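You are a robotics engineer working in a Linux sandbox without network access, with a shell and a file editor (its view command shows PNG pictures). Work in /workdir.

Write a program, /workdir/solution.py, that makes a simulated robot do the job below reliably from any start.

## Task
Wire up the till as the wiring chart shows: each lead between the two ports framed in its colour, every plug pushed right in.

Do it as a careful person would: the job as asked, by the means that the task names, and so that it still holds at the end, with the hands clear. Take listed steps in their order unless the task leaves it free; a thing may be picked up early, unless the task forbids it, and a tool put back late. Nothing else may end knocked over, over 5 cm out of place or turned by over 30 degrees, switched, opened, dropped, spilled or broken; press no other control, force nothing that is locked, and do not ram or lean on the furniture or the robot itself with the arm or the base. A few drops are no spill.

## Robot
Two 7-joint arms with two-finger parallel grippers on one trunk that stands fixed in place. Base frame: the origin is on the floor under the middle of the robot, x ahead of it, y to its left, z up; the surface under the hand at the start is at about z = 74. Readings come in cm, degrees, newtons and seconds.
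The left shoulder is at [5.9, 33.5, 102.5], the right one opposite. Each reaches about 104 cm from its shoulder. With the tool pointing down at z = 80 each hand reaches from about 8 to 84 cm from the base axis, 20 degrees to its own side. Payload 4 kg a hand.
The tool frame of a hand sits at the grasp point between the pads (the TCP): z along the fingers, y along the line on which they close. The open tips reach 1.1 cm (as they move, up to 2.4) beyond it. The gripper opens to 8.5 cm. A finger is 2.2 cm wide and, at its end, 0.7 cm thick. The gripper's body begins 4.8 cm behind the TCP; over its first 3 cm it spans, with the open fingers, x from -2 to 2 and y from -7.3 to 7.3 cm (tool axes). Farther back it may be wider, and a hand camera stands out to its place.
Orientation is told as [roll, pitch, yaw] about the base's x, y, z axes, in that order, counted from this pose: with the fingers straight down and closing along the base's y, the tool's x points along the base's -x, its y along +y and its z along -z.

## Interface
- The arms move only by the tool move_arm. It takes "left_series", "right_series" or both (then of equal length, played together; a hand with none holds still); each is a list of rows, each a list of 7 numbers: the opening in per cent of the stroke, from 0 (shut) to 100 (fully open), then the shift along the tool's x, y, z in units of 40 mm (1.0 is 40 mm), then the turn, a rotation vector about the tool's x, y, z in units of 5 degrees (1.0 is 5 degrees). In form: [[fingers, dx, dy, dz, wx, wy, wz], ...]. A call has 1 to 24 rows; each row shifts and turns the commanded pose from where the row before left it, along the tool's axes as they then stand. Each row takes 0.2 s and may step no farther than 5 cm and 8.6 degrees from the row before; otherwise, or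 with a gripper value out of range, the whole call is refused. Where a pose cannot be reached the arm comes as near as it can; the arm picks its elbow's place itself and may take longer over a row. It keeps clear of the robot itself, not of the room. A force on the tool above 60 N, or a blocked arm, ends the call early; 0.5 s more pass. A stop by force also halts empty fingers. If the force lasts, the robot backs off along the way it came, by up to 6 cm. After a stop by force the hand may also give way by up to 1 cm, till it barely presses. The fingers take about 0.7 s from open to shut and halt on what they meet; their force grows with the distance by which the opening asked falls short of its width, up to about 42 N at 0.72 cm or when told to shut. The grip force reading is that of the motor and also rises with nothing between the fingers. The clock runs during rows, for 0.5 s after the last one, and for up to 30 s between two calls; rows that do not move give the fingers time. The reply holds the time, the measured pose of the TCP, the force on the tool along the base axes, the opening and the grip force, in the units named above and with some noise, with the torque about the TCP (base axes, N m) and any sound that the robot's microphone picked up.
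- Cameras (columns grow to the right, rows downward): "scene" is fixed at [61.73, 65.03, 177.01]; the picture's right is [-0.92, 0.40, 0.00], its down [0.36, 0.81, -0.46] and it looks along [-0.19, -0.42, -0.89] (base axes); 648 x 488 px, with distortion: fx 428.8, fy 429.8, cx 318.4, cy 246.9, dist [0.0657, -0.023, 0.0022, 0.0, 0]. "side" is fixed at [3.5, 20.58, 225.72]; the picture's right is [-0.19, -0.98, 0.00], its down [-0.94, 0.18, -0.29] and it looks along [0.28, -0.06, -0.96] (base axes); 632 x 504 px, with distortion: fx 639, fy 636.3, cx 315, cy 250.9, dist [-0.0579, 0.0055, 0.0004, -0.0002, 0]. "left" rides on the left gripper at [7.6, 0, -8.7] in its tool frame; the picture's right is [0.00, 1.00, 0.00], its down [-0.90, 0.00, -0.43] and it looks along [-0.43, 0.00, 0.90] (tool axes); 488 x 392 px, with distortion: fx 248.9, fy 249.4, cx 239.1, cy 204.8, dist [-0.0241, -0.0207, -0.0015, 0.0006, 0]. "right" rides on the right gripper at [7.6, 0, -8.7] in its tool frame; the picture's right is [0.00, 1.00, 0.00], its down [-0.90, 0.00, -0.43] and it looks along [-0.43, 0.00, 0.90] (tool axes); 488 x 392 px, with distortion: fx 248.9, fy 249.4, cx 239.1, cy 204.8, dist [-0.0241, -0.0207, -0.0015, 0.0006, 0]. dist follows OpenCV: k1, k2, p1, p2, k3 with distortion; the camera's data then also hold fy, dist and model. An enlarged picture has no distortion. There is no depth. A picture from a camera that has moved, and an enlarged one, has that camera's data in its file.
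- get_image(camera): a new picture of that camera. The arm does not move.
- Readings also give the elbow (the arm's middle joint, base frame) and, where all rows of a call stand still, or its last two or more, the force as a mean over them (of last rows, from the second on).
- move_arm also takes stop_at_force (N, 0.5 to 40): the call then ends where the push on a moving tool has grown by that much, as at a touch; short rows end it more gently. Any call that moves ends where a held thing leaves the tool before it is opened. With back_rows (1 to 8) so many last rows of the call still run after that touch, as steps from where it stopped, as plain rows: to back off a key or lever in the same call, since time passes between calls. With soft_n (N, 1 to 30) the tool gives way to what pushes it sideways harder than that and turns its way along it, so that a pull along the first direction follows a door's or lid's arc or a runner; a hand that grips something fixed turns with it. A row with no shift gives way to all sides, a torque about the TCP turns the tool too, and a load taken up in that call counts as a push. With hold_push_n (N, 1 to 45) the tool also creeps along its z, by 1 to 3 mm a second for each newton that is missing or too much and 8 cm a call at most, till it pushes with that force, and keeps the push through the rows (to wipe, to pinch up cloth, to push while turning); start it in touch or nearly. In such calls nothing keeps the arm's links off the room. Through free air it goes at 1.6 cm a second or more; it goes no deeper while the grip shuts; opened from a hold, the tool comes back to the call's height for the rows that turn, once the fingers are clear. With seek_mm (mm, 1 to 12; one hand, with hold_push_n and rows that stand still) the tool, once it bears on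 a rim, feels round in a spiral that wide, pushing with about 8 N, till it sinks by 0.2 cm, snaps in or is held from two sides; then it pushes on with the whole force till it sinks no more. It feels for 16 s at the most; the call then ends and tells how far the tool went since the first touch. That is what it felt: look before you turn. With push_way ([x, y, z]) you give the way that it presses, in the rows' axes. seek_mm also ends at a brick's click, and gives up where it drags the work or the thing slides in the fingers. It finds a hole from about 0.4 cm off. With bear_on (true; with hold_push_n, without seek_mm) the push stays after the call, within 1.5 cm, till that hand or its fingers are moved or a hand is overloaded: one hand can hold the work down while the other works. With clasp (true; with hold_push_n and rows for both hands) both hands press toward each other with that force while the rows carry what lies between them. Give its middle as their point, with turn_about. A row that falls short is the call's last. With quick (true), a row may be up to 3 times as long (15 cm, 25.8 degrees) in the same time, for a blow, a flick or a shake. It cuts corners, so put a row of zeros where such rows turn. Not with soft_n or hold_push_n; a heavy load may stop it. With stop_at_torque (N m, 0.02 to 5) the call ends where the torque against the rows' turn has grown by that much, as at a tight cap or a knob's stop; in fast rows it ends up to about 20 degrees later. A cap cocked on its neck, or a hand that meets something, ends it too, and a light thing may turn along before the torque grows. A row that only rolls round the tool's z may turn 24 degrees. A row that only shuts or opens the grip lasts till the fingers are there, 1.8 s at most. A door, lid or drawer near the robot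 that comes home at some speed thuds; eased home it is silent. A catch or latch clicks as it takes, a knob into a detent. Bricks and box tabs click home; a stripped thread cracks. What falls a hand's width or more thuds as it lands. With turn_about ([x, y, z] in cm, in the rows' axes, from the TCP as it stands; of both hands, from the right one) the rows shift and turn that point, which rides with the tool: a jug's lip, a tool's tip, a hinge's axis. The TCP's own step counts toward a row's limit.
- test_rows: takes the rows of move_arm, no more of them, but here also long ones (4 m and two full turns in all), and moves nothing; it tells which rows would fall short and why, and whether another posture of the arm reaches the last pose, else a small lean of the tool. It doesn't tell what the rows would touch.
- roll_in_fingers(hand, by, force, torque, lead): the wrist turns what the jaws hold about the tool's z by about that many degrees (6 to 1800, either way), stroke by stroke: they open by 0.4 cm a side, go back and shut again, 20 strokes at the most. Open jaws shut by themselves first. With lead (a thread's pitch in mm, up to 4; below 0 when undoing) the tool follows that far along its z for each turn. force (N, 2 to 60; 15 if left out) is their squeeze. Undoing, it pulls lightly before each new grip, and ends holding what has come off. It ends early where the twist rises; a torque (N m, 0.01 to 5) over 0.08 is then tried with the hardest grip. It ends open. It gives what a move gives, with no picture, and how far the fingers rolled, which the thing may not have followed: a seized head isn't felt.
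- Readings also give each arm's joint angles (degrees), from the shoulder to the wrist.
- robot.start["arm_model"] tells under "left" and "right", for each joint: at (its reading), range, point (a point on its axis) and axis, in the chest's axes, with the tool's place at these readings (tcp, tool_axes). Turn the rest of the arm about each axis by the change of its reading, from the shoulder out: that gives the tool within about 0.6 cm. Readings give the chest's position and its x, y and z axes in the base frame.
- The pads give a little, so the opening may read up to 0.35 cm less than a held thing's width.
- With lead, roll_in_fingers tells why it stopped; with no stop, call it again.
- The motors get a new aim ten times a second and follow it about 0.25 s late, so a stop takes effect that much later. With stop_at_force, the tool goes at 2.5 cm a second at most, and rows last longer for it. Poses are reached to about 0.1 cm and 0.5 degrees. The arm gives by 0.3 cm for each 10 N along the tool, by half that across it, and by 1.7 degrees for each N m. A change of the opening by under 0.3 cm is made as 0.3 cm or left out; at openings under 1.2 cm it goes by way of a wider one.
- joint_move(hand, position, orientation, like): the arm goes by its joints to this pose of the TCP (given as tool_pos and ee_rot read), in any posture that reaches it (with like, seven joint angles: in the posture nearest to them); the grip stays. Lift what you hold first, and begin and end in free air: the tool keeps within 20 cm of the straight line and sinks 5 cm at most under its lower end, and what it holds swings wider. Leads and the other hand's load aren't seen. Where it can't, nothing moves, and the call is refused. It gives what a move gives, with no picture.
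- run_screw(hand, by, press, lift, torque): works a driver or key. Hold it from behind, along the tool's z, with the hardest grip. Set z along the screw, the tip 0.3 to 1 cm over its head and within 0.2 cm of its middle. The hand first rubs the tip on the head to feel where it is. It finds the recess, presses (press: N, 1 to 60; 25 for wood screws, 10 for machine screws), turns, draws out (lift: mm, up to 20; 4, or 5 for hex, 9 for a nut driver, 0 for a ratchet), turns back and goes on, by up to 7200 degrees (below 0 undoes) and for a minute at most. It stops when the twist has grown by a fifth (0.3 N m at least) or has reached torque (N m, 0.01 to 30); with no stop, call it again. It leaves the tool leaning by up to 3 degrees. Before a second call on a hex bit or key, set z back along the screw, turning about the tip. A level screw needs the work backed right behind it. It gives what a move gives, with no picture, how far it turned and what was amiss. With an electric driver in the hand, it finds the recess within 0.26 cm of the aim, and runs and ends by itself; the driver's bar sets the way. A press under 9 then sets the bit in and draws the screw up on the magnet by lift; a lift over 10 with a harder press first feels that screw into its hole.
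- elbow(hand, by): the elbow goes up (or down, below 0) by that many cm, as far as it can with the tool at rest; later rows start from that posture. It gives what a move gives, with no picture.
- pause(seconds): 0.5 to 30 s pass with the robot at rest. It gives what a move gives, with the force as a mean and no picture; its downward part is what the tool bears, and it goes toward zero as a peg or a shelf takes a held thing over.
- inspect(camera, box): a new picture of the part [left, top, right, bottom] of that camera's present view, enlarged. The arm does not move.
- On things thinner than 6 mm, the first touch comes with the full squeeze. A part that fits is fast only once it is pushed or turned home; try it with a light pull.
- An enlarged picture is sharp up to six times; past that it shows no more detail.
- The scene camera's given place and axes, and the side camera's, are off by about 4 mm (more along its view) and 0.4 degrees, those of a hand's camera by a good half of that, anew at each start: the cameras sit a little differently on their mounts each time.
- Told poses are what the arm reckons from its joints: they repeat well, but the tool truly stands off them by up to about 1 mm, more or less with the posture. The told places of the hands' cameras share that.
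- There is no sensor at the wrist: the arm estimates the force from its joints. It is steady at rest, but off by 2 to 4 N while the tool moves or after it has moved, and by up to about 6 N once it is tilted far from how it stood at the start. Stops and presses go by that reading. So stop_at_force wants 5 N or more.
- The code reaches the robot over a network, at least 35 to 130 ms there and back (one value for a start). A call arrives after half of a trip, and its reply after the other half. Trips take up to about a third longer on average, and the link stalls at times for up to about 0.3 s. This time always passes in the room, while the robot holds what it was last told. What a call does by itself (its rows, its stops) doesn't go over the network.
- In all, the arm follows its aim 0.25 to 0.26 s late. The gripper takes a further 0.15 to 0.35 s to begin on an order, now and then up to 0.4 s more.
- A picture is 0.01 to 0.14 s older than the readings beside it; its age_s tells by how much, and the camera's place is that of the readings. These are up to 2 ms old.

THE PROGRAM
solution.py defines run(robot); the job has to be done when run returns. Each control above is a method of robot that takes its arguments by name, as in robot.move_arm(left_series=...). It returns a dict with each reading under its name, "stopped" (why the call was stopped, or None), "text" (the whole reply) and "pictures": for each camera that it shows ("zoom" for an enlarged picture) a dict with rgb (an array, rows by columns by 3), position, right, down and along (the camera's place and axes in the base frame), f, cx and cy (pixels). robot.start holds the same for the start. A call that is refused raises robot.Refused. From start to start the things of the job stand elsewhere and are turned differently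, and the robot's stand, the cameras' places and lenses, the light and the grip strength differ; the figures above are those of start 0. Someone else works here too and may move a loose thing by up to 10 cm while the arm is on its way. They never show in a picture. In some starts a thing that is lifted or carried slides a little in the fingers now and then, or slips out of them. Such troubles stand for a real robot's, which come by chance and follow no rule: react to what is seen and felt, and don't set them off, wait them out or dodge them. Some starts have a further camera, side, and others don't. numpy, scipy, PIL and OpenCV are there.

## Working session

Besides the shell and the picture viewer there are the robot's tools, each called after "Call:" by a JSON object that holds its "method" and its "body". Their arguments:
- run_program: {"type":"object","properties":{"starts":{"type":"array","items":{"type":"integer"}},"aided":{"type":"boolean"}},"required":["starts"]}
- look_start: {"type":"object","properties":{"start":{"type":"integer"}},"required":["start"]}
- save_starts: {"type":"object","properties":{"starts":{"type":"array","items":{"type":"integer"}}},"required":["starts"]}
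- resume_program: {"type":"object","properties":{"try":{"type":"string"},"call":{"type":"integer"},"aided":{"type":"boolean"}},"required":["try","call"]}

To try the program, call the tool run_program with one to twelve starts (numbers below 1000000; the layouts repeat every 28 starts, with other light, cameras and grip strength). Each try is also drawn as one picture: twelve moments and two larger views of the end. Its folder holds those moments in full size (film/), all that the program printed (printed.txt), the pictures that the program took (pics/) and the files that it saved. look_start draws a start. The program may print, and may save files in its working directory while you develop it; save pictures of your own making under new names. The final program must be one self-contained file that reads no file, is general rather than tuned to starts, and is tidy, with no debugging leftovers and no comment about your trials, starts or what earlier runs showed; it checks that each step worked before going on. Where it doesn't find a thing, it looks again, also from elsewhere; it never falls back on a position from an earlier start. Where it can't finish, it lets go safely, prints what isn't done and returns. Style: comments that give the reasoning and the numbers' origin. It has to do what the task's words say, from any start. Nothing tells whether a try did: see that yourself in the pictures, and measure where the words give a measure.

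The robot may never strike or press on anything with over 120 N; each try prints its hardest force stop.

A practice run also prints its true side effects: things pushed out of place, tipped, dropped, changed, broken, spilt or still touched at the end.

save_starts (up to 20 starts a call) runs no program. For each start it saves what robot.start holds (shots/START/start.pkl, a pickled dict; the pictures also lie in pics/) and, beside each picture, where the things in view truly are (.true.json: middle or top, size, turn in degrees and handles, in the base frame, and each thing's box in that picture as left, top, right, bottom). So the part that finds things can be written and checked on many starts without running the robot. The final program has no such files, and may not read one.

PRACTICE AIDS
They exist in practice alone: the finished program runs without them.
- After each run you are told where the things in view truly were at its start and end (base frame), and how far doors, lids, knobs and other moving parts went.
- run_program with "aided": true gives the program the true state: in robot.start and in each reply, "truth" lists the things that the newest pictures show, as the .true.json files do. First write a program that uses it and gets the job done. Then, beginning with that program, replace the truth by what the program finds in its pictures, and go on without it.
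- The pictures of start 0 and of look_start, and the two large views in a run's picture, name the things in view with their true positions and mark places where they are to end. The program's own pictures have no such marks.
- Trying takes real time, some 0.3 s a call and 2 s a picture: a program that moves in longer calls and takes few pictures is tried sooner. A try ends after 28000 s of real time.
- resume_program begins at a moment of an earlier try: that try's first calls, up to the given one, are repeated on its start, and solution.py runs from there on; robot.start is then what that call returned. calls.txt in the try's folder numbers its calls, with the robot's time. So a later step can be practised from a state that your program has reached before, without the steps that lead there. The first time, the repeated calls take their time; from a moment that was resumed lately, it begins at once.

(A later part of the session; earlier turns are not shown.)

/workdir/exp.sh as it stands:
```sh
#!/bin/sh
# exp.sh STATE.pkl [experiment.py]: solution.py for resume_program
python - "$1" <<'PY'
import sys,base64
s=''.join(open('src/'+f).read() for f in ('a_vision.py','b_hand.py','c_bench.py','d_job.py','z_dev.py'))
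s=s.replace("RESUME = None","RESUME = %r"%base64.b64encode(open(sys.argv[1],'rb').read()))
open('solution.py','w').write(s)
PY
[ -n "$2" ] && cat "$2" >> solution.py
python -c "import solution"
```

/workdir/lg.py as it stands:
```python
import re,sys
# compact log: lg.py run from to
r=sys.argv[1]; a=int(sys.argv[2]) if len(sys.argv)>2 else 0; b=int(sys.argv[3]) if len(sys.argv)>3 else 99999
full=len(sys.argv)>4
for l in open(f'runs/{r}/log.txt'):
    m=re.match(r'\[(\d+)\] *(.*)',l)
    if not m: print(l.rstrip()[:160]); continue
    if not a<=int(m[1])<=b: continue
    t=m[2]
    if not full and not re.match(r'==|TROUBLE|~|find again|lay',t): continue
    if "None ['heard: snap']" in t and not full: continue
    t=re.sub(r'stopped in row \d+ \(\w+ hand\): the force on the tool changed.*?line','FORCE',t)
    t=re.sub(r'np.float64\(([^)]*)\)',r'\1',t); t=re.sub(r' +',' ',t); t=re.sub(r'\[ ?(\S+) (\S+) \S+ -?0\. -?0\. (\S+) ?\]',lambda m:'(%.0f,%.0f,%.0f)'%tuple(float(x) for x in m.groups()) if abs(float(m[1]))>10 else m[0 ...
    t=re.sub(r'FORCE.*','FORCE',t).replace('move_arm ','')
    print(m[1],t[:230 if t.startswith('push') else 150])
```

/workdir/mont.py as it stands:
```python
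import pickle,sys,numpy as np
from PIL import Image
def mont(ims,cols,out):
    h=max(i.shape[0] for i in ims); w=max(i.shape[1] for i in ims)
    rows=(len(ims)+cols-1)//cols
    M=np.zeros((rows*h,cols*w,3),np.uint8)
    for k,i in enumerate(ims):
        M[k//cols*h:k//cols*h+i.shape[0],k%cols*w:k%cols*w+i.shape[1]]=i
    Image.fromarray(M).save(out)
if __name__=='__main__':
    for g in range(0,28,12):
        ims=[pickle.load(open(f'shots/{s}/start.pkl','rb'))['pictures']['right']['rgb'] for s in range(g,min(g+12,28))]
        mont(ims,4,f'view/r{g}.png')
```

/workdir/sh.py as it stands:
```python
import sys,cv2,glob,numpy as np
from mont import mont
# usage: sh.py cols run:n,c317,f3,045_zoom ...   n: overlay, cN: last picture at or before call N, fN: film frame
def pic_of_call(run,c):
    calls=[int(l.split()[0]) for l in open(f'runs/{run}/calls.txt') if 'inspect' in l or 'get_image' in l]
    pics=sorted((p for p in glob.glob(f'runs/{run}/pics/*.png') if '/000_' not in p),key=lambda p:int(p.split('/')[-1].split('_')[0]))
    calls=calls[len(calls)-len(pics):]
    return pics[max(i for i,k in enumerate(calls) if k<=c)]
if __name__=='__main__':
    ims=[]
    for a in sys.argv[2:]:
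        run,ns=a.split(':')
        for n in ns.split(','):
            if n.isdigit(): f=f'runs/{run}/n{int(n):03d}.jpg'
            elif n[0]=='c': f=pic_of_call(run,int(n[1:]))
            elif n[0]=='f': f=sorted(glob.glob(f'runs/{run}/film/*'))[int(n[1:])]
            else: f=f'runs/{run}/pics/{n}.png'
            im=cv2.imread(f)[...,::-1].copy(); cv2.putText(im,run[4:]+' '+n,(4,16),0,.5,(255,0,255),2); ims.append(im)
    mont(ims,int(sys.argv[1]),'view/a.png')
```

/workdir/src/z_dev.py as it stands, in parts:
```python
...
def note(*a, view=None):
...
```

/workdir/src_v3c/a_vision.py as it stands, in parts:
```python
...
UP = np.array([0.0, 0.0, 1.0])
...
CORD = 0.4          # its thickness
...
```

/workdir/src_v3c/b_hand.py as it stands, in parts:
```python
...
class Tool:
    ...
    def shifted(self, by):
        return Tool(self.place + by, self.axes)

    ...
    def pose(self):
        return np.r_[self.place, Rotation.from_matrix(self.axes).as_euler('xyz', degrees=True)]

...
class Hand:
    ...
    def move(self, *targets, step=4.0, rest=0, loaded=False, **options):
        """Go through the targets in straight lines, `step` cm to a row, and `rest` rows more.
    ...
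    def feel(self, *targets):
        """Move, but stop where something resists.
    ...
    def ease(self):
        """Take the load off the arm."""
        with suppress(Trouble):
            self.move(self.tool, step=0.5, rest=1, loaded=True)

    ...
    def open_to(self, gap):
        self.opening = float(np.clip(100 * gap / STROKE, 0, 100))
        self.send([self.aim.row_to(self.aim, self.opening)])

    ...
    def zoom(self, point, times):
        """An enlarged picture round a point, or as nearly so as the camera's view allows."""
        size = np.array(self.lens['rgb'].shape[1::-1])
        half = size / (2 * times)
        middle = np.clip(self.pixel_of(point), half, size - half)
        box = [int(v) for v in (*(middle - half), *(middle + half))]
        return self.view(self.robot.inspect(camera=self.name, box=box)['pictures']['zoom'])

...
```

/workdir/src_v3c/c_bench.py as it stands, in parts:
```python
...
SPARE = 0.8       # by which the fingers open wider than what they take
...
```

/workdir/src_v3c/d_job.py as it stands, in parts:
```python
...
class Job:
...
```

```bash
cd /workdir; python lg.py 022_start15 436 545 f | cut -c1-150 | head -50; python sh.py 4 022_start15:85,c459,c463,96,c520,c524,c528,c535
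```

```text
436 survey 2 g(62,3,-30|1.1|48) b(52,38,12|1.1|48) b(50,47,12|1.2|48) #84
436 costs g3:1.1wrb b38:2.3y b47:22.3y 
436 == drag green (62,3,-30) hidden False hooks {} grips 0 first False 
444 pinch left 0 (52,3,8) (52,3,17) goal (39,2,8) 0.00 #85
448 pinched 0.24 [-0.7 1.7 1.4] 
457 ~ None ['heard: thud'] 
463 survey 2 g(50,-2,-132|1.1|48) b(52,38,12|1.1|48) b(50,47,12|1.2|48) #86
463 == doubtful green (62,-16,-0) True 
468 seat port 0 [1.02 0.92 0. 0. 0. 3.05] 0.19 #87
472 port red (62,-26,26) 0.40 #88
473 port white (63,-5,13) 0.35 #89
474 find again green [array([ 55.64, -9.39, 77.97, 0. , 0. , -48. ])] 
478 seat port 1 [ 0.03 0.09 0. 0. 0. -0.29] 0.79 #90
478 seat plug [-0.02 0.02 0. 0. 0. 1.59] 0.81 #91
478 == mend green False True 
482 grasp green 2.30 None gap 1.80 [0.8 1.4 3.1] dz 0.09 [ 0.01 -0.02 -0. ] covered 0.000 #92
490 seat port 1 [ 0.13 -0.01 0. 0. 0. -4.7 ] 0.79 #93
490 seat plug [-0.14 -0.01 0. 0. 0. 3.73] 0.85 #94
496 survey 2 g(51,-2,-114|0.9|0) b(52,38,12|1.1|48) b(50,47,12|1.2|48) #95
496 costs g-2:-0.1 b38:2.3y b47:22.3y 
496 == drag green (51,-2,-114) hidden False hooks {} grips 0 first False 
500 == green None (51,-2,-114) (62,5,0) 
500 == drag green (46,-1,-172) hidden True hooks {} grips 8 first False 
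506 pinch left 0 (51,4,-50) (51,4,-50) goal (43,14,-50) 0.00 #96
510 pinched 0.31 [-0.8 0.8 3. ] 
523 survey 2 g(63,23,60|1.0|18) b(52,38,12|1.1|48) b(50,47,12|1.2|48) #97
523 costs g23:2.4 b38:2.3y b47:22.3y 
524 == blue ('left', -12.0, True) (52,38,12) (62,10,0) 
525 ~ None ['heard: thud'] 
529 close blue (52,38,13) 0.65 moved 0.12 0.91 [0.136, 0.14, 0.127, 0.141] #98
538 grasp blue 2.60 -0.60 gap 1.73 [1.8 0.9 2.2] dz -0.06 [ 0.19 0.04 -0.02] covered 0.000 #99
541 ~ FORCE
544 held 1.73 slid [ 0.05 0.01 -0. ] #100
544 gap port [-0.13 0.3 0. 0. 0. -0.04] 0.86 #101
```

View /workdir/view/a.png

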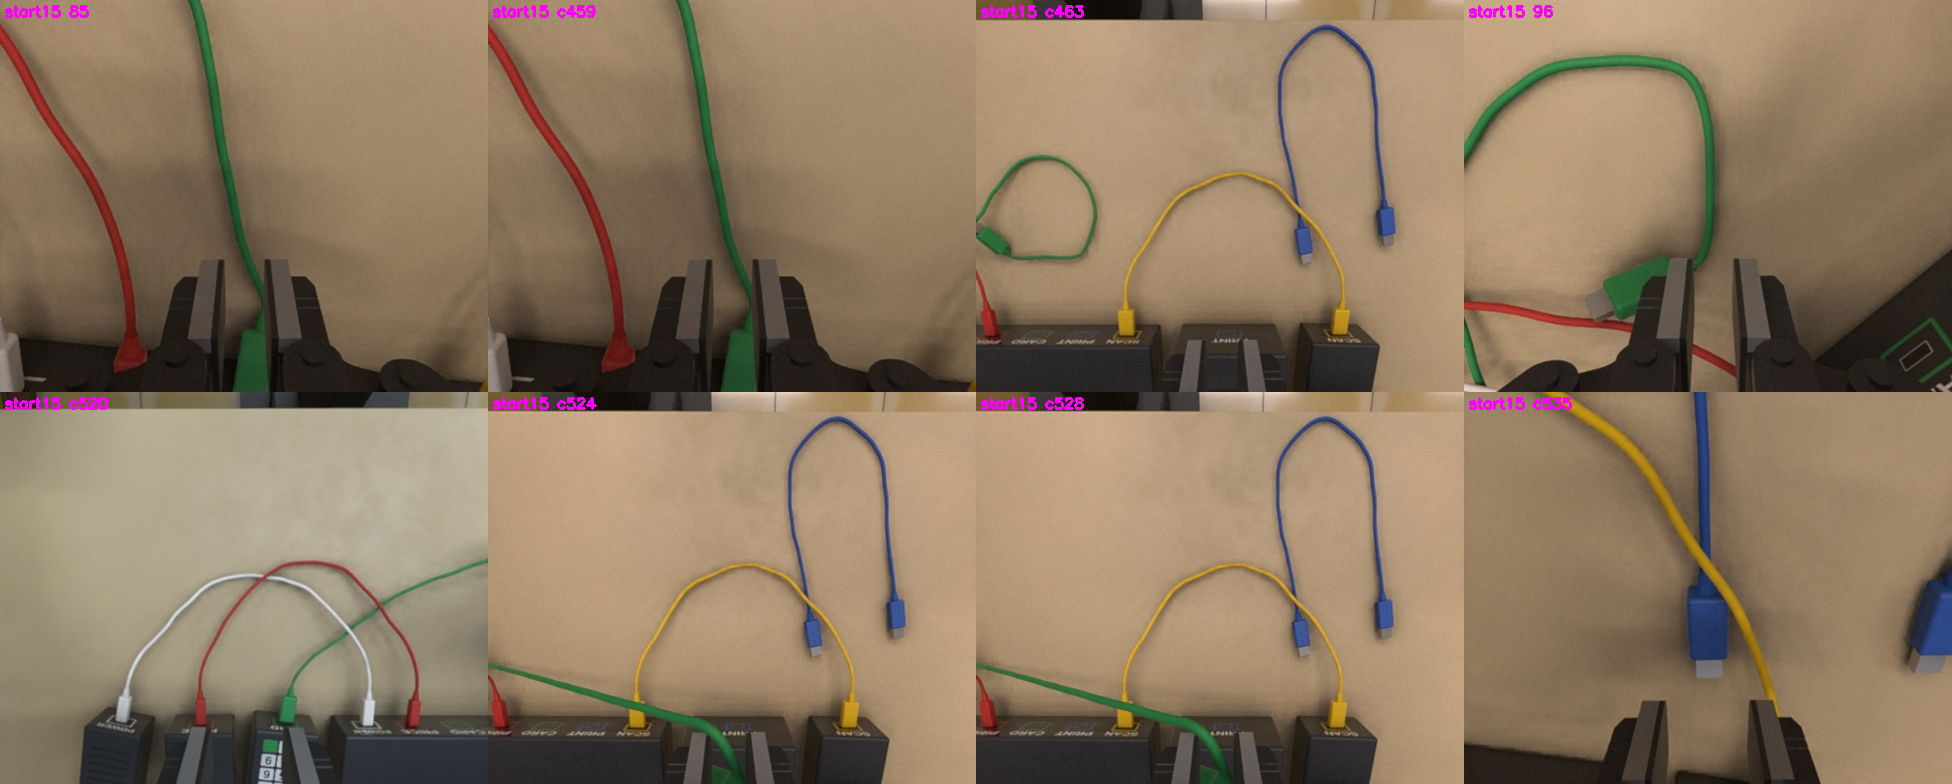

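```bash
cd /workdir; sed -n '448,458p;510,519p' runs/022_start15/calls.txt; ls runs/022_start15/state*; cat > exps/e1.py <<'EOF'

def _run(robot):
    job = Job(robot)
    R = min(job.hands, key=lambda h: h.tool.place[2])
    R.opening = 0.0
    def both(tag):
        note(tag, R.tool.pose(), R.gap, R.force, view=R.zoom(R.tool.place + R.tool.axes[:, 2], 1.3))
    both('pinched')
    R.ease(); R.open_to(CORD + SPARE)
    R.move(R.aim.shifted(1 * UP), step=1.5)
    R.open_to(4.5); both('open4')
    low = R.aim
    for way in ((1, 0), (-1, 0), (0, 1), (0, -1)):
        R.feel(low.shifted(low.axes[:, :2] @ way * 2.5)); both(str(way))
    R.move(low.shifted(6 * UP), step=1.5); both('up')
    R.open_to(0); both('shut')
EOF
sh exp.sh runs/022_start19/state0584.pkl exps/e1.py
```

```text
448 536.0 s move_arm
449 536.8 s move_arm
450 539.5 s move_arm
451 543.1 s move_arm
452 543.9 s move_arm
453 544.9 s move_arm
454 546.0 s move_arm
455 547.5 s move_arm
456 547.6 s test_rows
457 550.6 s move_arm
458 550.7 s test_rows
510 605.1 s move_arm
511 606.0 s move_arm
512 608.7 s move_arm
513 612.3 s move_arm
514 613.1 s move_arm
515 614.0 s move_arm
516 619.6 s move_arm
517 621.1 s move_arm
518 621.2 s test_rows
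519 623.3 s move_arm
runs/022_start15/state0041.pkl
runs/022_start15/state0080.pkl
runs/022_start15/state0127.pkl
runs/022_start15/state0165.pkl
runs/022_start15/state0204.pkl
runs/022_start15/state0243.pkl
runs/022_start15/state0296.pkl
runs/022_start15/state0340.pkl
runs/022_start15/state0428.pkl
runs/022_start15/state0455.pkl
runs/022_start15/state0517.pkl
runs/022_start15/state0565.pkl
runs/022_start15/state0602.pkl
runs/022_start15/state0635.pkl
runs/022_start15/state0666.pkl
runs/022_start15/state0697.pkl
runs/022_start15/state0736.pkl
runs/022_start15/state0742.pkl
runs/022_start15/state0748.pkl
```

Call:
{"method": "resume_program", "body": {"try": "022_start19", "call": 612}}

```text
start 19: the program ran to its end; ended at 762 s after 20 calls; force stops 0; side effects: tw red lead is still touched; picture: runs/024_start19/film.png
truly, at the start (base frame, cm): yellow lead middle [28.0, 5.8, 74.3]; yellow plug middle [41.5, 4.0, 74.5], turned -76.0 degrees; yellow plug middle [39.1, 13.7, 74.5], turned -76.0 degrees; blue lead middle [26.8, 30.4, 74.3]; blue plug middle [36.0, 20.1, 74.7], turned -117.0 degrees; blue plug middle [40.5, 29.1, 74.7], turned -117.0 degrees; green lead middle [29.5, -19.3, 74.4]; green plug middle [42.9, -19.4, 74.5], turned -111.0 degrees; green plug middle [39.6, -28.5, 74.5], turned -112.0 degrees; red lead middle [30.8, -9.8, 74.4]; red plug middle [42.7, -2.4, 74.6], turned -77.0 degrees; red plug middle [44.3, -12.3, 74.6], turned -79.0 degrees; white lead middle [30.5, -47.7, 74.3]; white plug middle [39.8, -37.8, 74.6], turned -65.0 degrees; white plug middle [44.1, -46.9, 74.6], turned -65.0 degrees; receipt printer middle [57.2, 18.0, 79.9], turned -94.0 degrees
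truly, at the end (base frame, cm): yellow lead middle [38.7, 16.6, 76.0]; yellow plug middle [49.9, 6.0, 77.9], turned -90.0 degrees; yellow plug middle [49.7, 30.3, 78.0], turned -85.0 degrees; blue lead middle [37.9, 12.2, 76.1]; blue plug middle [50.1, 0.5, 78.0], turned -92.0 degrees; blue plug middle [48.8, 18.1, 78.0], turned -94.0 degrees; green lead middle [41.0, -19.6, 76.8]; green plug middle [49.9, -5.1, 78.0], turned -88.0 degrees; green plug middle [49.9, -25.5, 78.0], turned -90.0 degrees; red lead middle [41.5, -29.4, 80.5]; red plug middle [49.8, -35.5, 78.1], turned -89.0 degrees; red plug middle [42.3, -9.2, 75.2], turned 175.0 degrees; white lead middle [39.5, -30.5, 75.9]; white plug middle [50.0, -16.1, 78.0], turned -89.0 degrees; white plug middle [49.9, -44.8, 78.0], turned -92.0 degrees; price display middle [57.9, -35.4, 84.4], turned -90.0 degrees
```

```bash
cd /workdir; cat runs/024_start19/log.txt | cut -c1-200; python sh.py 4 024_start19:1,2,3,4,5,6,7,8
```

```text
[1] pinched [ 41.44 -38.54  76.8  179.7    0.1  102.8 ] 0.29 [0.7 0.9 1. ]  #1
[6] open4 [ 41.46 -38.58  77.8  179.7    0.2  102.8 ] 4.47 [0.3 0.4 0.6]  #2
[8] (1, 0) [ 40.95 -36.16  77.78 179.7    0.2  102.8 ] 4.47 [1.7 0.9 0.4]  #3
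[10] (-1, 0) [ 41.98 -41.01  77.76 179.7    0.1  102.8 ] 4.47 [-0.9  1.8  1.2]  #4
[12] (0, 1) [ 43.83 -38.06  77.78 179.7    0.2  102.8 ] 4.47 [-2.8 -1.7  1.6]  #5
[14] (0, -1) [ 39.04 -39.1   77.81 179.6    0.2  102.8 ] 4.52 [2.5 2.4 3.3]  #6
[16] up [ 41.44 -38.54  83.74 179.7    0.1  102.8 ] 4.47 [ 0.7 -0.5  2.2]  #7
[18] shut [ 41.48 -38.54  83.71 179.7    0.1  102.3 ] 0.20 [2.2 0.7 3. ]  #8
```

View /workdir/view/a.png

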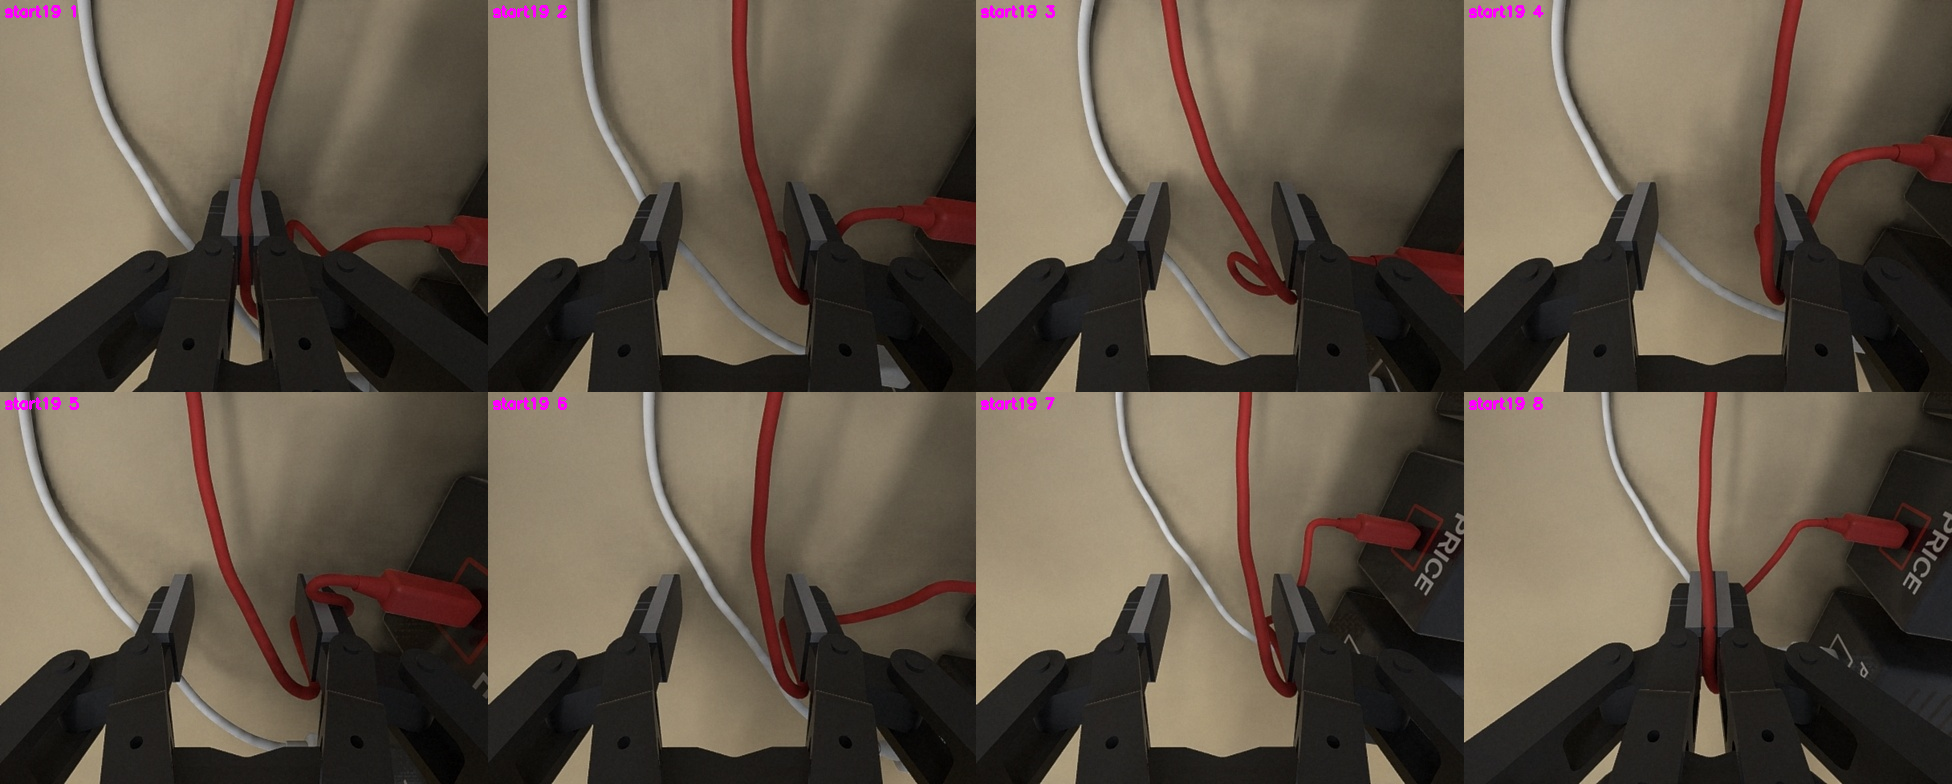

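```bash
cd /workdir; for d in runs/021_* runs/022_*; do r=${d#runs/}; echo "$r: $(python lg.py $r | grep -E '==|TROUBLE|thud|pop|lay' | sed -E "s/^[0-9]+ //; s/== (\w)\w+ \('.*/\1/; s/== drag (\w)\w+ .*hidden (\w)\w+ hooks (\{.*\}) grips ([0-9]+) first (\w).*/[D\1 h\2 \3 g\4 f\5]/; s/TROUBLE the \w+ arm stopped.*/!F/; s/TROUBLE (.{25}).*/!\1/; s/== doubtful (\w).*/?\1/; s/== mend (\w)\w+ (\w)\w+ (\w).*/mend\1\2\3/; s/~ None .*(thud|pop).*/\1/; s/lay down.*/lay/; s/== (\w)\w+ None.*/\1None/; s/: [0-9.]+//g" | tr '\n' ' ' | cut -c1-420)"; done
```

```text
021_start1: w w b b [Dr hF {} g0 fF] r r [Dg hF {'yellow'} g12 fF] [Dy hF {'green'} g12 fF] [Dy hF {'green'} g0 fF] [Dy hF {'green'} g0 fF] [Dy hF {'green'} g4 fF] [Dy hF {'green'} g12 fF] [Dy hF {'green'} g12 fF] TROUBLE the left arm fell short  TROUBLE the left arm fell short  TROUBLE the left arm fell short  TROUBLE the left arm fell short  TROUBLE the left arm fell short  TROUBLE the left arm fell short  g g !the fingers did
021_start12: w w g g r r b [Db hF {} g0 fF] b y y 
021_start13: g w w g y y b !F ?y [Db hF {} g12 fT] TROUBLE the left arm fell short  b !F [Db hF {} g12 fT] b b r r 
021_start14: w y y g w b b [Dg hF {} g0 fF] r [Dr hF {} g1 fF] r [Dr hF {} g0 fF] g r lay thud r 
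021_start16: w y y g w g r [Dr hF {} g0 fF] r mendrFT !F ?w b [Db hF {} g0 fF] b mendrFT 
021_start18: w !the right arm fell short  y [Dw hF {} g12 fT] w !the fingers did not close y w r r b b g g [Dw hF {} g12 fT] w 
021_start21: w b b w r r lay ?w r lay ?w r lay ?w r lay ?w r lay ?w r lay ?w r lay ?w r lay ?w r lay ?w r lay [Dg hF {'yellow'} g0 fF] !the fingers did not close [Dg hF {'yellow'} g0 fF] g [Dg hF {'yellow'} g12 fF] g [Dg hF {} g0 fF] g [Dg hF {} g0 fF] g [Dg hF {} g6 fF] g [Dg hF {} g0 fF] g [Dg hF {} g6 fF] g [Dg hF {} g6 fF] g [Dg hF {} g6 fF] g [Dg hF {} g6 fF] g [Dg hF {} g6 fF] y [Dy hF {'red', 'green'} g0 fF] !F 
021_start22: g w w y y b b g r [Dr hF {} g0 fF] r 
021_start25: g w w y g [Dr hF {} g0 fF] [Dr hF {} g0 fF] r r y !F r !the fingers did not close [Dr hF {} g12 fT] [Dr hF {} g0 fF] [Dy hF {} g0 fT] y r !F b b [Dr hF {} g12 fT] r mendrFT !F [Dr hF {} g0 fF] !F [Dr hF {} g0 fF] !the fingers did not close [Dr hF {} g0 fF] !F [Dr hF {} g0 fF] !F 
021_start3: g g w w r b b [Dr hF {} g0 fF] ?r r !F [Dr hF {} g9 fT] y !F ?g mendgFT r [Dy hF {} g0 fT] ?g y y 
021_start7: g g y w w r [Dr hF {} g0 fF] r y b [Db hF {} g0 fF] b 
021_start8: y w w y g r r g !F ?w !a white port is not to be ?w mendwFT b TROUBLE the left arm fell short  ?b [Dg hF {} g12 fT] b !F g [Db hF {} g2 fT] b [Db hF {} g0 fF] b !F [Db hF {} g6 fT] b 
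022_start0: g w g w r [Dr hF {} g0 fF] r y y b ?y b 
022_start1: w w b b [Dr hF {} g0 fF] r r g g [Dy hF {'green'} g12 fF] [Dy hF {'green'} g6 fF] [Dy hF {'green'} g12 fF] y y !F [Dy hF {} g12 fT] y 
022_start15: g w w y y r r g [Dg hF {} g0 fF] thud ?g mendgFT [Dg hF {} g0 fF] gNone [Dg hT {} g8 fF] b thud ?w ?g !a green port is not to be ?g !a green port is not to be ?g !a green port is not to be ?g !a green port is not to be b 
022_start19: y w y b b !F ?b !F g g w r [Dr hF {} g0 fF] ?r [Dr hF {} g0 fF] [Dr hF {} g0 fF] [Dr hF {} g0 fF] r [Dr hF {} g2 fF] pop ?r !the red port does not sho r !F [Dr hF {} g12 fT] !F r lay r mendbTF 
022_start20: w g g w r r b y b [Dy hF {} g0 fF] y 
022_start23: w w g g !F [Dg hF {} g6 fT] !F ?w mendwFT g !F [Dg hF {} g12 fT] g b b r !F y [Dr hF {} g0 fT] ?w !a white port is not to be ?w !a white port is not to be y !the yellow plug is not wh ?w !a white port is not to be ?w !a white port is not to be [Dy hF {'white'} g12 fF] y [Dy hT {'white', 'green'} g12 fF] r !F y !the yellow plug is not wh [Dr hF {} g12 fT] y !the yellow plug is not wh [Dy hF {'white'} g12 fF] y [Dy hT 
022_start24: g g w w r r !the fingers did not close b b y [Dr hF {} g12 fT] [Dr hF {} g0 fF] y r 
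022_start26: w y y g w r b [Db hF {} g0 fF] b [Dr hF {} g0 fF] g r 
022_start27: w g g w r r b b y y 
022_start4: g w g w y y r r [Dr hF {} g3 fF] r b !F [Db hF {} g12 fT] b b 
022_start6: y y w r r b [Db hF {} g0 fF] b g ?r [Dw hF {} g0 fF] wNone [Dw hT {} g0 fF] [Dw hF {} g0 fF] [Dw hF {} g0 fF] g w 
022_start9: g g w w r r lay r y y b b !F 
```

```bash
cd /workdir; grep -h "held.*truth" runs/020_*/log.txt | sed -E 's/ +/ /g' | awk '{print}' | sed -E 's/.*held//' | head -70 | cut -c1-110 | paste - - | head -40; python lg.py 022_start15 351 430 f | grep -E "grasp|held|push|close" | cut -c1-250
```

```text
 1.28 slid [-0.96 -0.02 -0. ] truth [ 1.74 -0.11 0.1 ] tilt 90 yaw 0.1 #18	 1.28 slid [-1.8 -0.11 -0. ] truth [-0.07 -0. 0.11] tilt 90 yaw -0.1 #28
 1.80 slid [ 0.02 0.01 -0. ] truth [0.03 0.03 0.17] tilt 90 yaw 0.2 #36	 1.67 slid [ 0.07 -0.01 0. ] truth [0.06 0.02 0.14] tilt 92 yaw -0.1 #43
 1.72 slid [ 0.06 -0.03 0. ] truth [ 0.12 -0.03 0.21] tilt 90 yaw 0.2 #50	 1.21 slid [ 0.03 -0.01 0. ] truth [ 0.01 -0.02 0.08] tilt 90 yaw 0.0 #57
 1.21 slid [ 0.04 -0.01 -0. ] truth [-0.09 0.06 0.14] tilt 90 yaw -0.0 #64	 1.80 slid [ 0.1 0.02 -0. ] truth [0.06 0.07 0.08] tilt 93 yaw -0.2 #71
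 1.80 slid [ 0.04 0.02 -0. ] truth [0.13 0.01 0.1 ] tilt 90 yaw -0.6 #78	 1.80 slid [ 0.04 -0.01 0. ] truth [0.01 0.01 0.16] tilt 90 yaw -0.0 #87
 1.28 slid [-1.78 0.15 0. ] truth [ 0.11 -0.04 -0.13] tilt 90 yaw -0.0 #18	 1.28 slid [-0.01 -0.04 0. ] truth [-0.01 -0.03 -0.07] tilt 90 yaw 0.2 #25
 1.81 slid [-0.02 0. 0. ] truth [ 0.01 0.05 -0.04] tilt 90 yaw -0.1 #32	 1.81 slid [ 0.02 0.02 -0. ] truth [ 0.02 0. -0.07] tilt 90 yaw 0.0 #39
 1.20 slid [ 0.04 -0.03 0. ] truth [ 0.08 0.03 -0.05] tilt 89 yaw 0.1 #46	 1.20 slid [ 0.02 0.03 -0. ] truth [0.05 0. 0.29] tilt 84 yaw 0.7 #53
 1.81 slid [0.02 0.01 0. ] truth [ 0.05 -0.09 0.11] tilt 90 yaw -0.3 #60	 1.68 slid [0.03 0.03 0. ] truth [0.12 0.01 0.11] tilt 90 yaw -0.1 #67
 1.68 slid [0.04 0. 0. ] truth [ 0.09 -0.02 0.13] tilt 90 yaw 0.4 #74	 1.81 slid [ 0.02 -0. 0. ] truth [ 0.05 -0.05 0.13] tilt 90 yaw -0.2 #81
 1.28 slid [ 0.02 0.03 -0. ] truth [ 0.12 -0.03 -0.02] tilt 90 yaw 0.5 #18	 1.28 slid [-0. 0.02 0. ] truth [0.07 0.04 0.06] tilt 90 yaw -0.1 #25
 1.80 slid [-0.01 -0.02 0. ] truth [ 0.12 -0.01 0.03] tilt 90 yaw 0.1 #32	 1.80 slid [-0. -0.02 0. ] truth [-0.04 0.08 -0. ] tilt 90 yaw -0.3 #39
 1.21 slid [ 0.03 0.05 -0. ] truth [0.13 0.03 0. ] tilt 90 yaw 0.5 #46	 1.80 slid [ 0.02 0.02 -0. ] truth [ 0.11 -0.01 -0. ] tilt 90 yaw 0.6 #55
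 1.21 slid [ 0.04 0.01 -0. ] truth [ 0.13 -0.04 0.01] tilt 91 yaw 0.4 #62	 1.80 slid [ 0.08 -0. -0. ] truth [0.1 0.06 0.02] tilt 90 yaw 0.2 #71
 1.68 slid [ 0.05 0. -0. ] truth [ 0.15 0.1 -0.07] tilt 90 yaw -0.2 #78	 1.68 slid [ 0.05 -0.01 0. ] truth [ 0.03 0.09 -0.04] tilt 90 yaw -0.1 #85
 1.27 slid [-1.86 0.3 0.01] truth [ 1.66 -0.21 -0.05] tilt 92 yaw -0.4 #20	 1.80 slid [-0.03 -0.02 0. ] truth [0.05 0.01 0. ] tilt 90 yaw -0.3 #30
 1.80 slid [ 0.03 0.04 -0. ] truth [ 0.2 0.04 -0.03] tilt 90 yaw 0.3 #37	 1.33 slid [-1.8 -0.16 0.01] truth [ 0.08 0.04 -0.09] tilt 90 yaw -0.3 #47
 1.21 slid [ 0.05 0.01 -0. ] truth [0.09 0.04 0.02] tilt 90 yaw 0.1 #54	 1.21 slid [ 0.02 -0.01 -0. ] truth [ 0.08 -0.04 -0.09] tilt 94 yaw -0.1 #61
 1.67 slid [ 0.01 -0.03 -0. ] truth [ 0.12 -0.07 -0.03] tilt 90 yaw -0.6 #68	 1.80 slid [ 0.04 -0.01 -0. ] truth [ 0.14 -0.06 0.02] tilt 90 yaw 0.3 #81
 1.67 slid [ 0.04 0.02 -0. ] truth [ 0.16 -0.01 -0.07] tilt 90 yaw -0.1 #88	 1.80 slid [-0. -0.01 -0. ] truth [ 0.13 -0.1 0.01] tilt 90 yaw 0.4 #95
 1.28 slid [-1.18 0.04 0. ] truth [ 1.83 0.14 -0. ] tilt 90 yaw -0.1 #20	 1.80 slid [ 0.02 -0.01 -0. ] truth [-0.01 -0.06 0.08] tilt 90 yaw -0.1 #25
 1.80 slid [ 0.02 -0.01 0. ] truth [ 0.01 -0.03 0.1 ] tilt 90 yaw -0.2 #37	 1.80 slid [ 0. -0. 0.] truth [0.22 0.06 0.03] tilt 90 yaw -0.4 #44
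 1.28 slid [-1.5 0.23 -0.01] truth [ 2.01 -0.08 0.08] tilt 90 yaw -0.3 #51	 1.67 slid [-0.01 -0.01 -0. ] truth [-0. -0.05 0.07] tilt 90 yaw 0.1 #67
 1.67 slid [ 0.03 -0.03 0. ] truth [ 0.09 -0.07 0.06] tilt 90 yaw -0.1 #74	 1.21 slid [ 0.03 -0.01 -0. ] truth [ 0.35 -0.03 0.03] tilt 90 yaw -0.3 #85
 1.80 slid [ 0.04 -0.01 -0. ] truth [0.27 0.08 0.06] tilt 90 yaw 0.1 #94	 1.21 slid [0.03 0. 0. ] truth [ 0.21 -0.01 -0.03] tilt 90 yaw 0.1 #101
 1.27 slid [ 1.8 -0.1 -0. ] truth [ 1.86 -0.11 0.01] tilt 90 yaw 0.3 #18	 1.67 slid [ 0.04 0.03 -0. ] truth [ 0.08 -0.01 0.01] tilt 90 yaw -0.2 #25
 1.80 slid [-0.01 -0.02 -0. ] truth [ 0.12 -0.08 0.05] tilt 90 yaw -0.1 #32	 1.80 slid [ 0. -0.02 -0. ] truth [ 0.12 -0.02 -0.02] tilt 90 yaw 0.2 #39
 1.27 slid [ 0.01 0.01 -0. ] truth [0.06 0.01 0.07] tilt 90 yaw 0.2 #46	 1.80 slid [ 0.03 -0.02 -0. ] truth [ 0.11 -0.05 -0.05] tilt 90 yaw 0.4 #53
 1.80 slid [-0.07 0.02 0. ] truth [ 0.19 -0.05 -0.13] tilt 90 yaw -0.0 #60	 1.21 slid [ 0.06 0.06 -0. ] truth [ 0.16 0.02 -0.01] tilt 90 yaw 0.1 #67
 1.21 slid [ 0.05 -0.01 -0. ] truth [ 0.12 -0.06 0.03] tilt 90 yaw 0.2 #74	 1.67 slid [-0.01 0.01 -0. ] truth [ 0.24 0. -0.22] tilt 95 yaw -0.1 #81
 1.28 slid [-1.8 0.15 0. ] truth [ 0.14 -0.03 0.12] tilt 90 yaw -0.1 #19	 1.68 slid [0. 0.06 0. ] truth [ 0.04 -0.02 0.08] tilt 90 yaw 0.2 #27
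 1.80 slid [-0.02 0.01 0. ] truth [ 0.18 -0.03 0.09] tilt 90 yaw -0.3 #34	 1.80 slid [-0.01 0.04 0. ] truth [ 0.19 -0. 0.1 ] tilt 90 yaw -0.3 #41
 1.28 slid [-0. 0. 0.] truth [ 0.11 -0. 0.15] tilt 90 yaw -0.4 #48	 1.80 slid [0.02 0.03 0. ] truth [0.02 0.06 0.07] tilt 90 yaw -0.1 #55
 1.80 slid [ 0.06 0.03 -0. ] truth [0.01 0.01 0.19] tilt 88 yaw -0.3 #62	 1.68 slid [ 0.03 0.02 -0. ] truth [0.06 0.01 0.04] tilt 90 yaw 0.1 #69
 1.20 slid [ 0.05 -0.02 -0. ] truth [ 0.24 -0.07 0.09] tilt 90 yaw -0.5 #76	 1.20 slid [ 0.07 -0. -0. ] truth [0.26 0. 0.15] tilt 90 yaw 0.0 #85
356 close green (48,-2,46) 0.72 moved 0.09 3.59 [0.005, 0.002, 0.008, 0.001] #67
360 grasp green 2.30 None gap 1.80 [ 1. -0.1 -1.4] dz -0.00 [ 0.06 0.05 -0.03] covered 0.000 #68
365 held 1.80 slid [ 0.07 0.05 -0. ] #69
374 push -0.78/3,-0,-1(-0.05 -0.06 -0) -0.78/9,0,2(-0.06 -0.07 0) -0.77/13,0,1(-0.07 -0.11 1) -0.75/16,2,3(-0.08 -0.26 1) [0. 0. 0.] 1.80 
378 held 1.80 slid [0.13 0.05 0. ] #71
402 push -0.66/-1,-2,-0(0.04 0.07 0) -0.61/5,-1,1(-0.02 0.07 0) -0.60/10,0,2(-0.01 0.03 1) -0.53/14,1,2(0.00 -0.17 1) -0.45/15,0,-1(-0.03 -0.41 1) -0.33/17,2,-2(-0.03 -0.59 2) 0.06/16,0,-2(-0.16 -0.53 2) 0.07/20,1,-1(-0.16 -0.52 2) 0.
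406 held 1.80 slid [-0.63 0. 0. ] #73
```

```bash
cd /workdir; cat > ps2.py <<'EOF'
import sys,re,glob,numpy as np
rows=[]
for d in sorted(sum((glob.glob(f'runs/{a}_*') for a in sys.argv[1].split(',')),[])):
    col=hand=None
    for l in open(d+'/log.txt'):
        m=re.match(r"\[(\d+)\] == (\w+) \('(\w+)'",l)
        if m: col,hand=m[2],m[3]
        m=re.match(r'\[(\d+)\] push (.*)',l)
        if m:
            st=np.array([[float(x) for x in t] for t in re.findall(r'(-?[\d.]+)/(-?\d+),(-?\d+),(-?\d+)\((\S+) (\S+) (\S+)\)',m[2])])
            if not len(st): continue
            ok='snap' in m[2]
            s=st[:-1] if ok and len(st)>1 else st
            rows.append((np.abs(s[:,5]).max(),np.abs(s[:,4]).max(),ok,d[5:],m[1],col,hand,st))
rows.sort(key=lambda r:-r[0])
print('z drift pct',np.percentile([r[0] for r in rows if r[2]],[50,75,90,95,100]).round(2),'y',np.percentile([r[1] for r in rows if r[2]],[50,75,90,95,100]).round(2),len(rows))
for k,r in enumerate(rows):
    if k<int(sys.argv[2]) or not r[2]:
        print(r[3],r[4],r[5],r[6],'SNAP' if r[2] else 'NO',' '.join('%.2f/%d,%d(%.1f,%.1f)'%(s[0],s[1],s[3],s[4],s[5]) for s in r[7] if s[1]>4)[:520])
EOF
python ps2.py 022 12; python sh.py 4 022_start15:67,68,69,71,73 022_start19:48,49
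```

```text
z drift pct [0.04 0.07 0.15 0.2  0.35] y [0.06 0.14 0.29 0.36 0.6 ] 127
022_start15 402 green left NO -0.61/5,1(-0.0,0.1) -0.60/10,2(-0.0,0.0) -0.53/14,2(0.0,-0.2) -0.45/15,-1(-0.0,-0.4) -0.33/17,-2(-0.0,-0.6) 0.06/16,-2(-0.2,-0.5) 0.07/20,-1(-0.2,-0.5) 0.09/24,1(-0.2,-0.5) 0.13/29,1(-0.2,-0.6) 0.19/32,-2(-0.2,-0.8) 0.55/32,-2(-0.2,-0.8) 0.76/32,-2(-0.2,-0.9) 0.98/32,-2(-0.2,-1.0) 1.23/33,-2(-0.2,-0.9) 1.36/38,2(-0.2,-0.8) 1.47/34,4(-0.2,-0.8) 1.53/42,8(-0.2,-0.7) 1.53/41,5(-0.2,-0.7) 1.52/41,-1(-0.2,-0.7) 1.51/38,-2(-0.2,-0.8) 1.50/38,-1(-0.2,-0.8)
022_start19 259 blue left NO -0.57/5,2(0.0,-0.1) -0.48/9,3(-0.0,-0.1) -0.22/8,2(-0.0,-0.1) 0.04/9,0(-0.0,-0.1) 0.07/14,3(-0.0,-0.1) 0.36/15,3(-0.3,-0.2) 0.51/16,3(-0.4,-0.2) 0.57/20,3(-0.5,-0.2) 0.64/24,5(-0.6,-0.2) 0.65/30,6(-0.6,-0.2) 0.66/33,3(-0.6,-0.3) 0.71/35,4(-0.5,-0.4) 0.73/39,4(-0.5,-0.4) 0.74/39,4(-0.5,-0.4) 0.81/38,4(-0.5,-0.4) 0.86/36,5(-0.5,-0.3) 0.96/34,2(-0.6,-0.2) 1.02/40,9(-0.5,-0.1) 1.02/40,6(-0.5,-0.1) 1.07/40,5(-0.6,-0.1) 1.11/38,4(-0.5,-0.2) 1.11/38,5(-0.5,-0.2)
022_start27 320 red left SNAP -0.80/8,3(0.0,0.2) -0.70/11,4(-0.0,0.2) -0.70/15,5(-0.0,0.2) -0.56/17,3(-0.1,0.2) 0.16/10,0(-0.2,0.2) 0.17/14,0(-0.2,0.2) 0.17/20,2(-0.2,0.2) 0.17/26,4(-0.2,0.1) 0.28/29,7(-0.1,0.1) 0.61/28,3(0.1,-0.1) 0.62/32,-1(0.1,-0.3) 0.63/35,1(0.1,-0.3) 0.62/37,1(0.1,-0.3) 0.95/30,1(0.1,-0.3) 1.57/23,-4(0.2,-0.4)
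022_start26 305 red right SNAP -0.96/5,1(0.0,-0.0) -0.77/6,-1(-0.0,-0.0) -0.42/7,0(-0.0,-0.0) 1.85/6,-3(-0.1,0.0) 1.93/8,-1(-0.2,0.0) 2.23/9,-1(-0.1,-0.0) 2.35/14,1(-0.3,-0.0) 2.48/17,3(-0.4,-0.0) 2.55/22,5(-0.4,0.0) 2.57/27,7(-0.4,0.0) 2.60/31,6(-0.5,0.0) 2.82/31,2(-0.5,-0.1) 2.87/30,0(-0.5,-0.3) 2.87/32,1(-0.5,-0.3) 2.88/33,1(-0.5,-0.3) 3.08/33,4(-0.4,-0.3)
022_start19 1019 red right NO 0.47/7,2(0.2,-0.0) 0.47/12,3(0.2,-0.0) 0.55/16,5(0.1,0.0) 0.56/20,6(0.1,0.0) 0.63/24,6(-0.1,-0.0) 0.63/28,6(-0.1,-0.0) 0.70/30,4(-0.0,-0.1) 0.73/34,1(-0.1,-0.2) 0.74/39,3(-0.1,-0.2) 0.74/39,3(-0.1,-0.2) 0.78/38,3(-0.1,-0.3) 0.79/36,4(-0.1,-0.3) 0.87/36,8(-0.1,-0.2) 0.93/35,5(-0.1,-0.1) 0.93/41,8(-0.1,-0.1) 0.99/40,6(-0.1,-0.1) 1.06/38,4(-0.1,-0.2) 1.06/38,4(-0.1,-0.1)
022_start9 301 red left NO -1.76/10,3(-0.1,-0.0) -1.52/10,2(-0.2,-0.0) -0.88/6,1(-0.2,0.0) -0.89/11,4(-0.2,0.0) -0.88/15,5(-0.2,0.0) -0.90/19,5(-0.2,0.1) -0.89/22,7(-0.3,0.1) -0.39/20,4(0.1,-0.0) -0.22/23,8(0.2,-0.0) -0.15/26,7(0.2,-0.0) -0.16/28,7(0.2,0.0) -0.02/31,7(0.2,0.1) 0.03/30,8(0.2,0.2) 0.08/33,8(0.2,0.3) 0.08/33,8(0.2,0.3) 0.07/35,9(0.3,0.2) 0.07/35,8(0.2,0.1) 0.07/37,7(0.2,0.0) 0.06/36,6(0.2,-0.1) 0.06/35,5(0.2,-0.1) 0.08/37,5(0.3,-0.0) 0.12/36,6(0.2,0.1) 0.12/36,6(0.2,0.1)
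022_start15 374 green left NO -0.78/9,2(-0.1,-0.1) -0.77/13,1(-0.1,-0.1) -0.75/16,3(-0.1,-0.3)
022_start4 559 blue left SNAP -0.90/6,2(-0.0,-0.0) -0.70/7,3(0.0,-0.0) -0.39/8,2(0.0,-0.0) -0.12/9,5(-0.0,0.0) 1.26/5,0(0.0,-0.0) 1.59/6,2(0.1,-0.0) 1.98/5,1(0.1,-0.0) 2.07/8,1(-0.0,-0.0) 2.24/9,1(-0.2,-0.0) 2.39/11,2(-0.3,-0.0) 2.50/15,3(-0.3,-0.0) 2.49/21,6(-0.3,-0.0) 2.70/22,4(-0.3,-0.0) 2.72/28,6(-0.3,-0.0) 2.75/33,6(-0.3,-0.1) 2.80/37,3(-0.3,-0.2) 2.80/38,3(-0.3,-0.2) 2.80/38,3(-0.3,-0.2) 2.97/33,2(-0.3,-0.3)
022_start20 253 red right SNAP -1.04/6,4(0.0,0.0) -0.93/8,6(-0.0,0.0) -0.67/8,4(0.0,0.0) -0.52/12,5(0.0,-0.0) -0.45/17,6(0.0,0.0) -0.36/19,7(0.0,0.0) -0.32/23,7(0.0,0.0) -0.32/28,7(0.0,0.0) -0.20/33,5(0.0,-0.1) -0.12/35,2(0.0,-0.2) -0.12/37,3(0.0,-0.2) -0.12/37,3(0.0,-0.2) 0.21/34,3(0.0,-0.3)
022_start27 254 red right SNAP -0.80/6,1(0.0,-0.1) -0.71/11,4(-0.0,0.0) -0.41/11,3(-0.0,0.0) -0.36/16,4(-0.0,0.0) -0.32/19,5(-0.0,0.0) -0.19/23,7(-0.0,-0.0) -0.19/27,7(-0.0,-0.0) -0.17/32,5(0.0,-0.0) -0.10/34,4(-0.0,-0.2) -0.10/37,4(-0.0,-0.2) -0.11/37,3(-0.0,-0.2) 0.31/28,0(-0.0,-0.2)
022_start19 768 red right NO -1.20/8,2(0.0,-0.2) -1.19/12,2(0.0,-0.2) -1.20/18,5(0.1,-0.2)
022_start19 822 red right SNAP -1.08/7,2(0.0,-0.0) -1.01/11,3(0.0,-0.0) -0.63/11,2(0.0,0.0) -0.59/15,4(0.0,0.0) -0.54/19,5(0.0,0.0) -0.48/24,6(0.0,0.0) -0.41/28,6(0.0,0.0) -0.19/28,3(0.0,-0.0) -0.13/32,3(0.1,-0.2) -0.11/34,2(0.1,-0.2) -0.09/35,2(0.1,-0.2) 0.13/33,3(0.1,-0.3)
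022_start19 755 red right NO -1.13/7,3(-0.0,0.1) -1.12/11,4(-0.0,0.1) -1.07/17,6(0.0,0.1)
022_start27 294 red left NO -1.26/9,2(-0.0,-0.1) -1.25/12,2(-0.1,-0.1) -1.14/14,3(-0.2,-0.1)
022_start9 541 blue left NO -0.96/7,1(0.0,0.0) -0.61/8,1(0.0,0.0) -0.37/8,2(0.0,0.0) 0.41/5,0(0.1,0.0) 0.52/10,1(0.1,0.0) 0.65/13,3(0.2,0.0) 0.82/15,4(0.3,0.0) 0.98/19,5(0.4,0.0) 1.03/21,5(0.5,0.0) 1.03/26,7(0.5,0.0) 1.03/31,7(0.5,0.0) 1.06/37,6(0.5,0.0) 1.13/33,1(0.5,-0.1) 1.14/38,3(0.5,-0.1) 1.14/38,2(0.5,-0.1) 1.20/36,3(0.5,-0.1) 1.25/36,4(0.5,-0.1) 1.28/34,4(0.5,-0.1) 1.34/38,8(0.5,-0.1) 1.34/38,8(0.5,-0.1) 1.39/40,4(0.5,-0.0) 1.44/37,2(0.5,-0.1) 1.44/37,3(0.5,-0.1)
022_start0 359 yellow left NO -0.87/10,3(-0.1,-0.0) -0.78/14,4(-0.1,-0.1) -0.79/16,4(-0.1,-0.1)
022_start19 742 red right NO -1.17/8,2(-0.0,0.1) -1.16/13,4(-0.0,0.1) -1.15/19,6(0.0,0.1)
```

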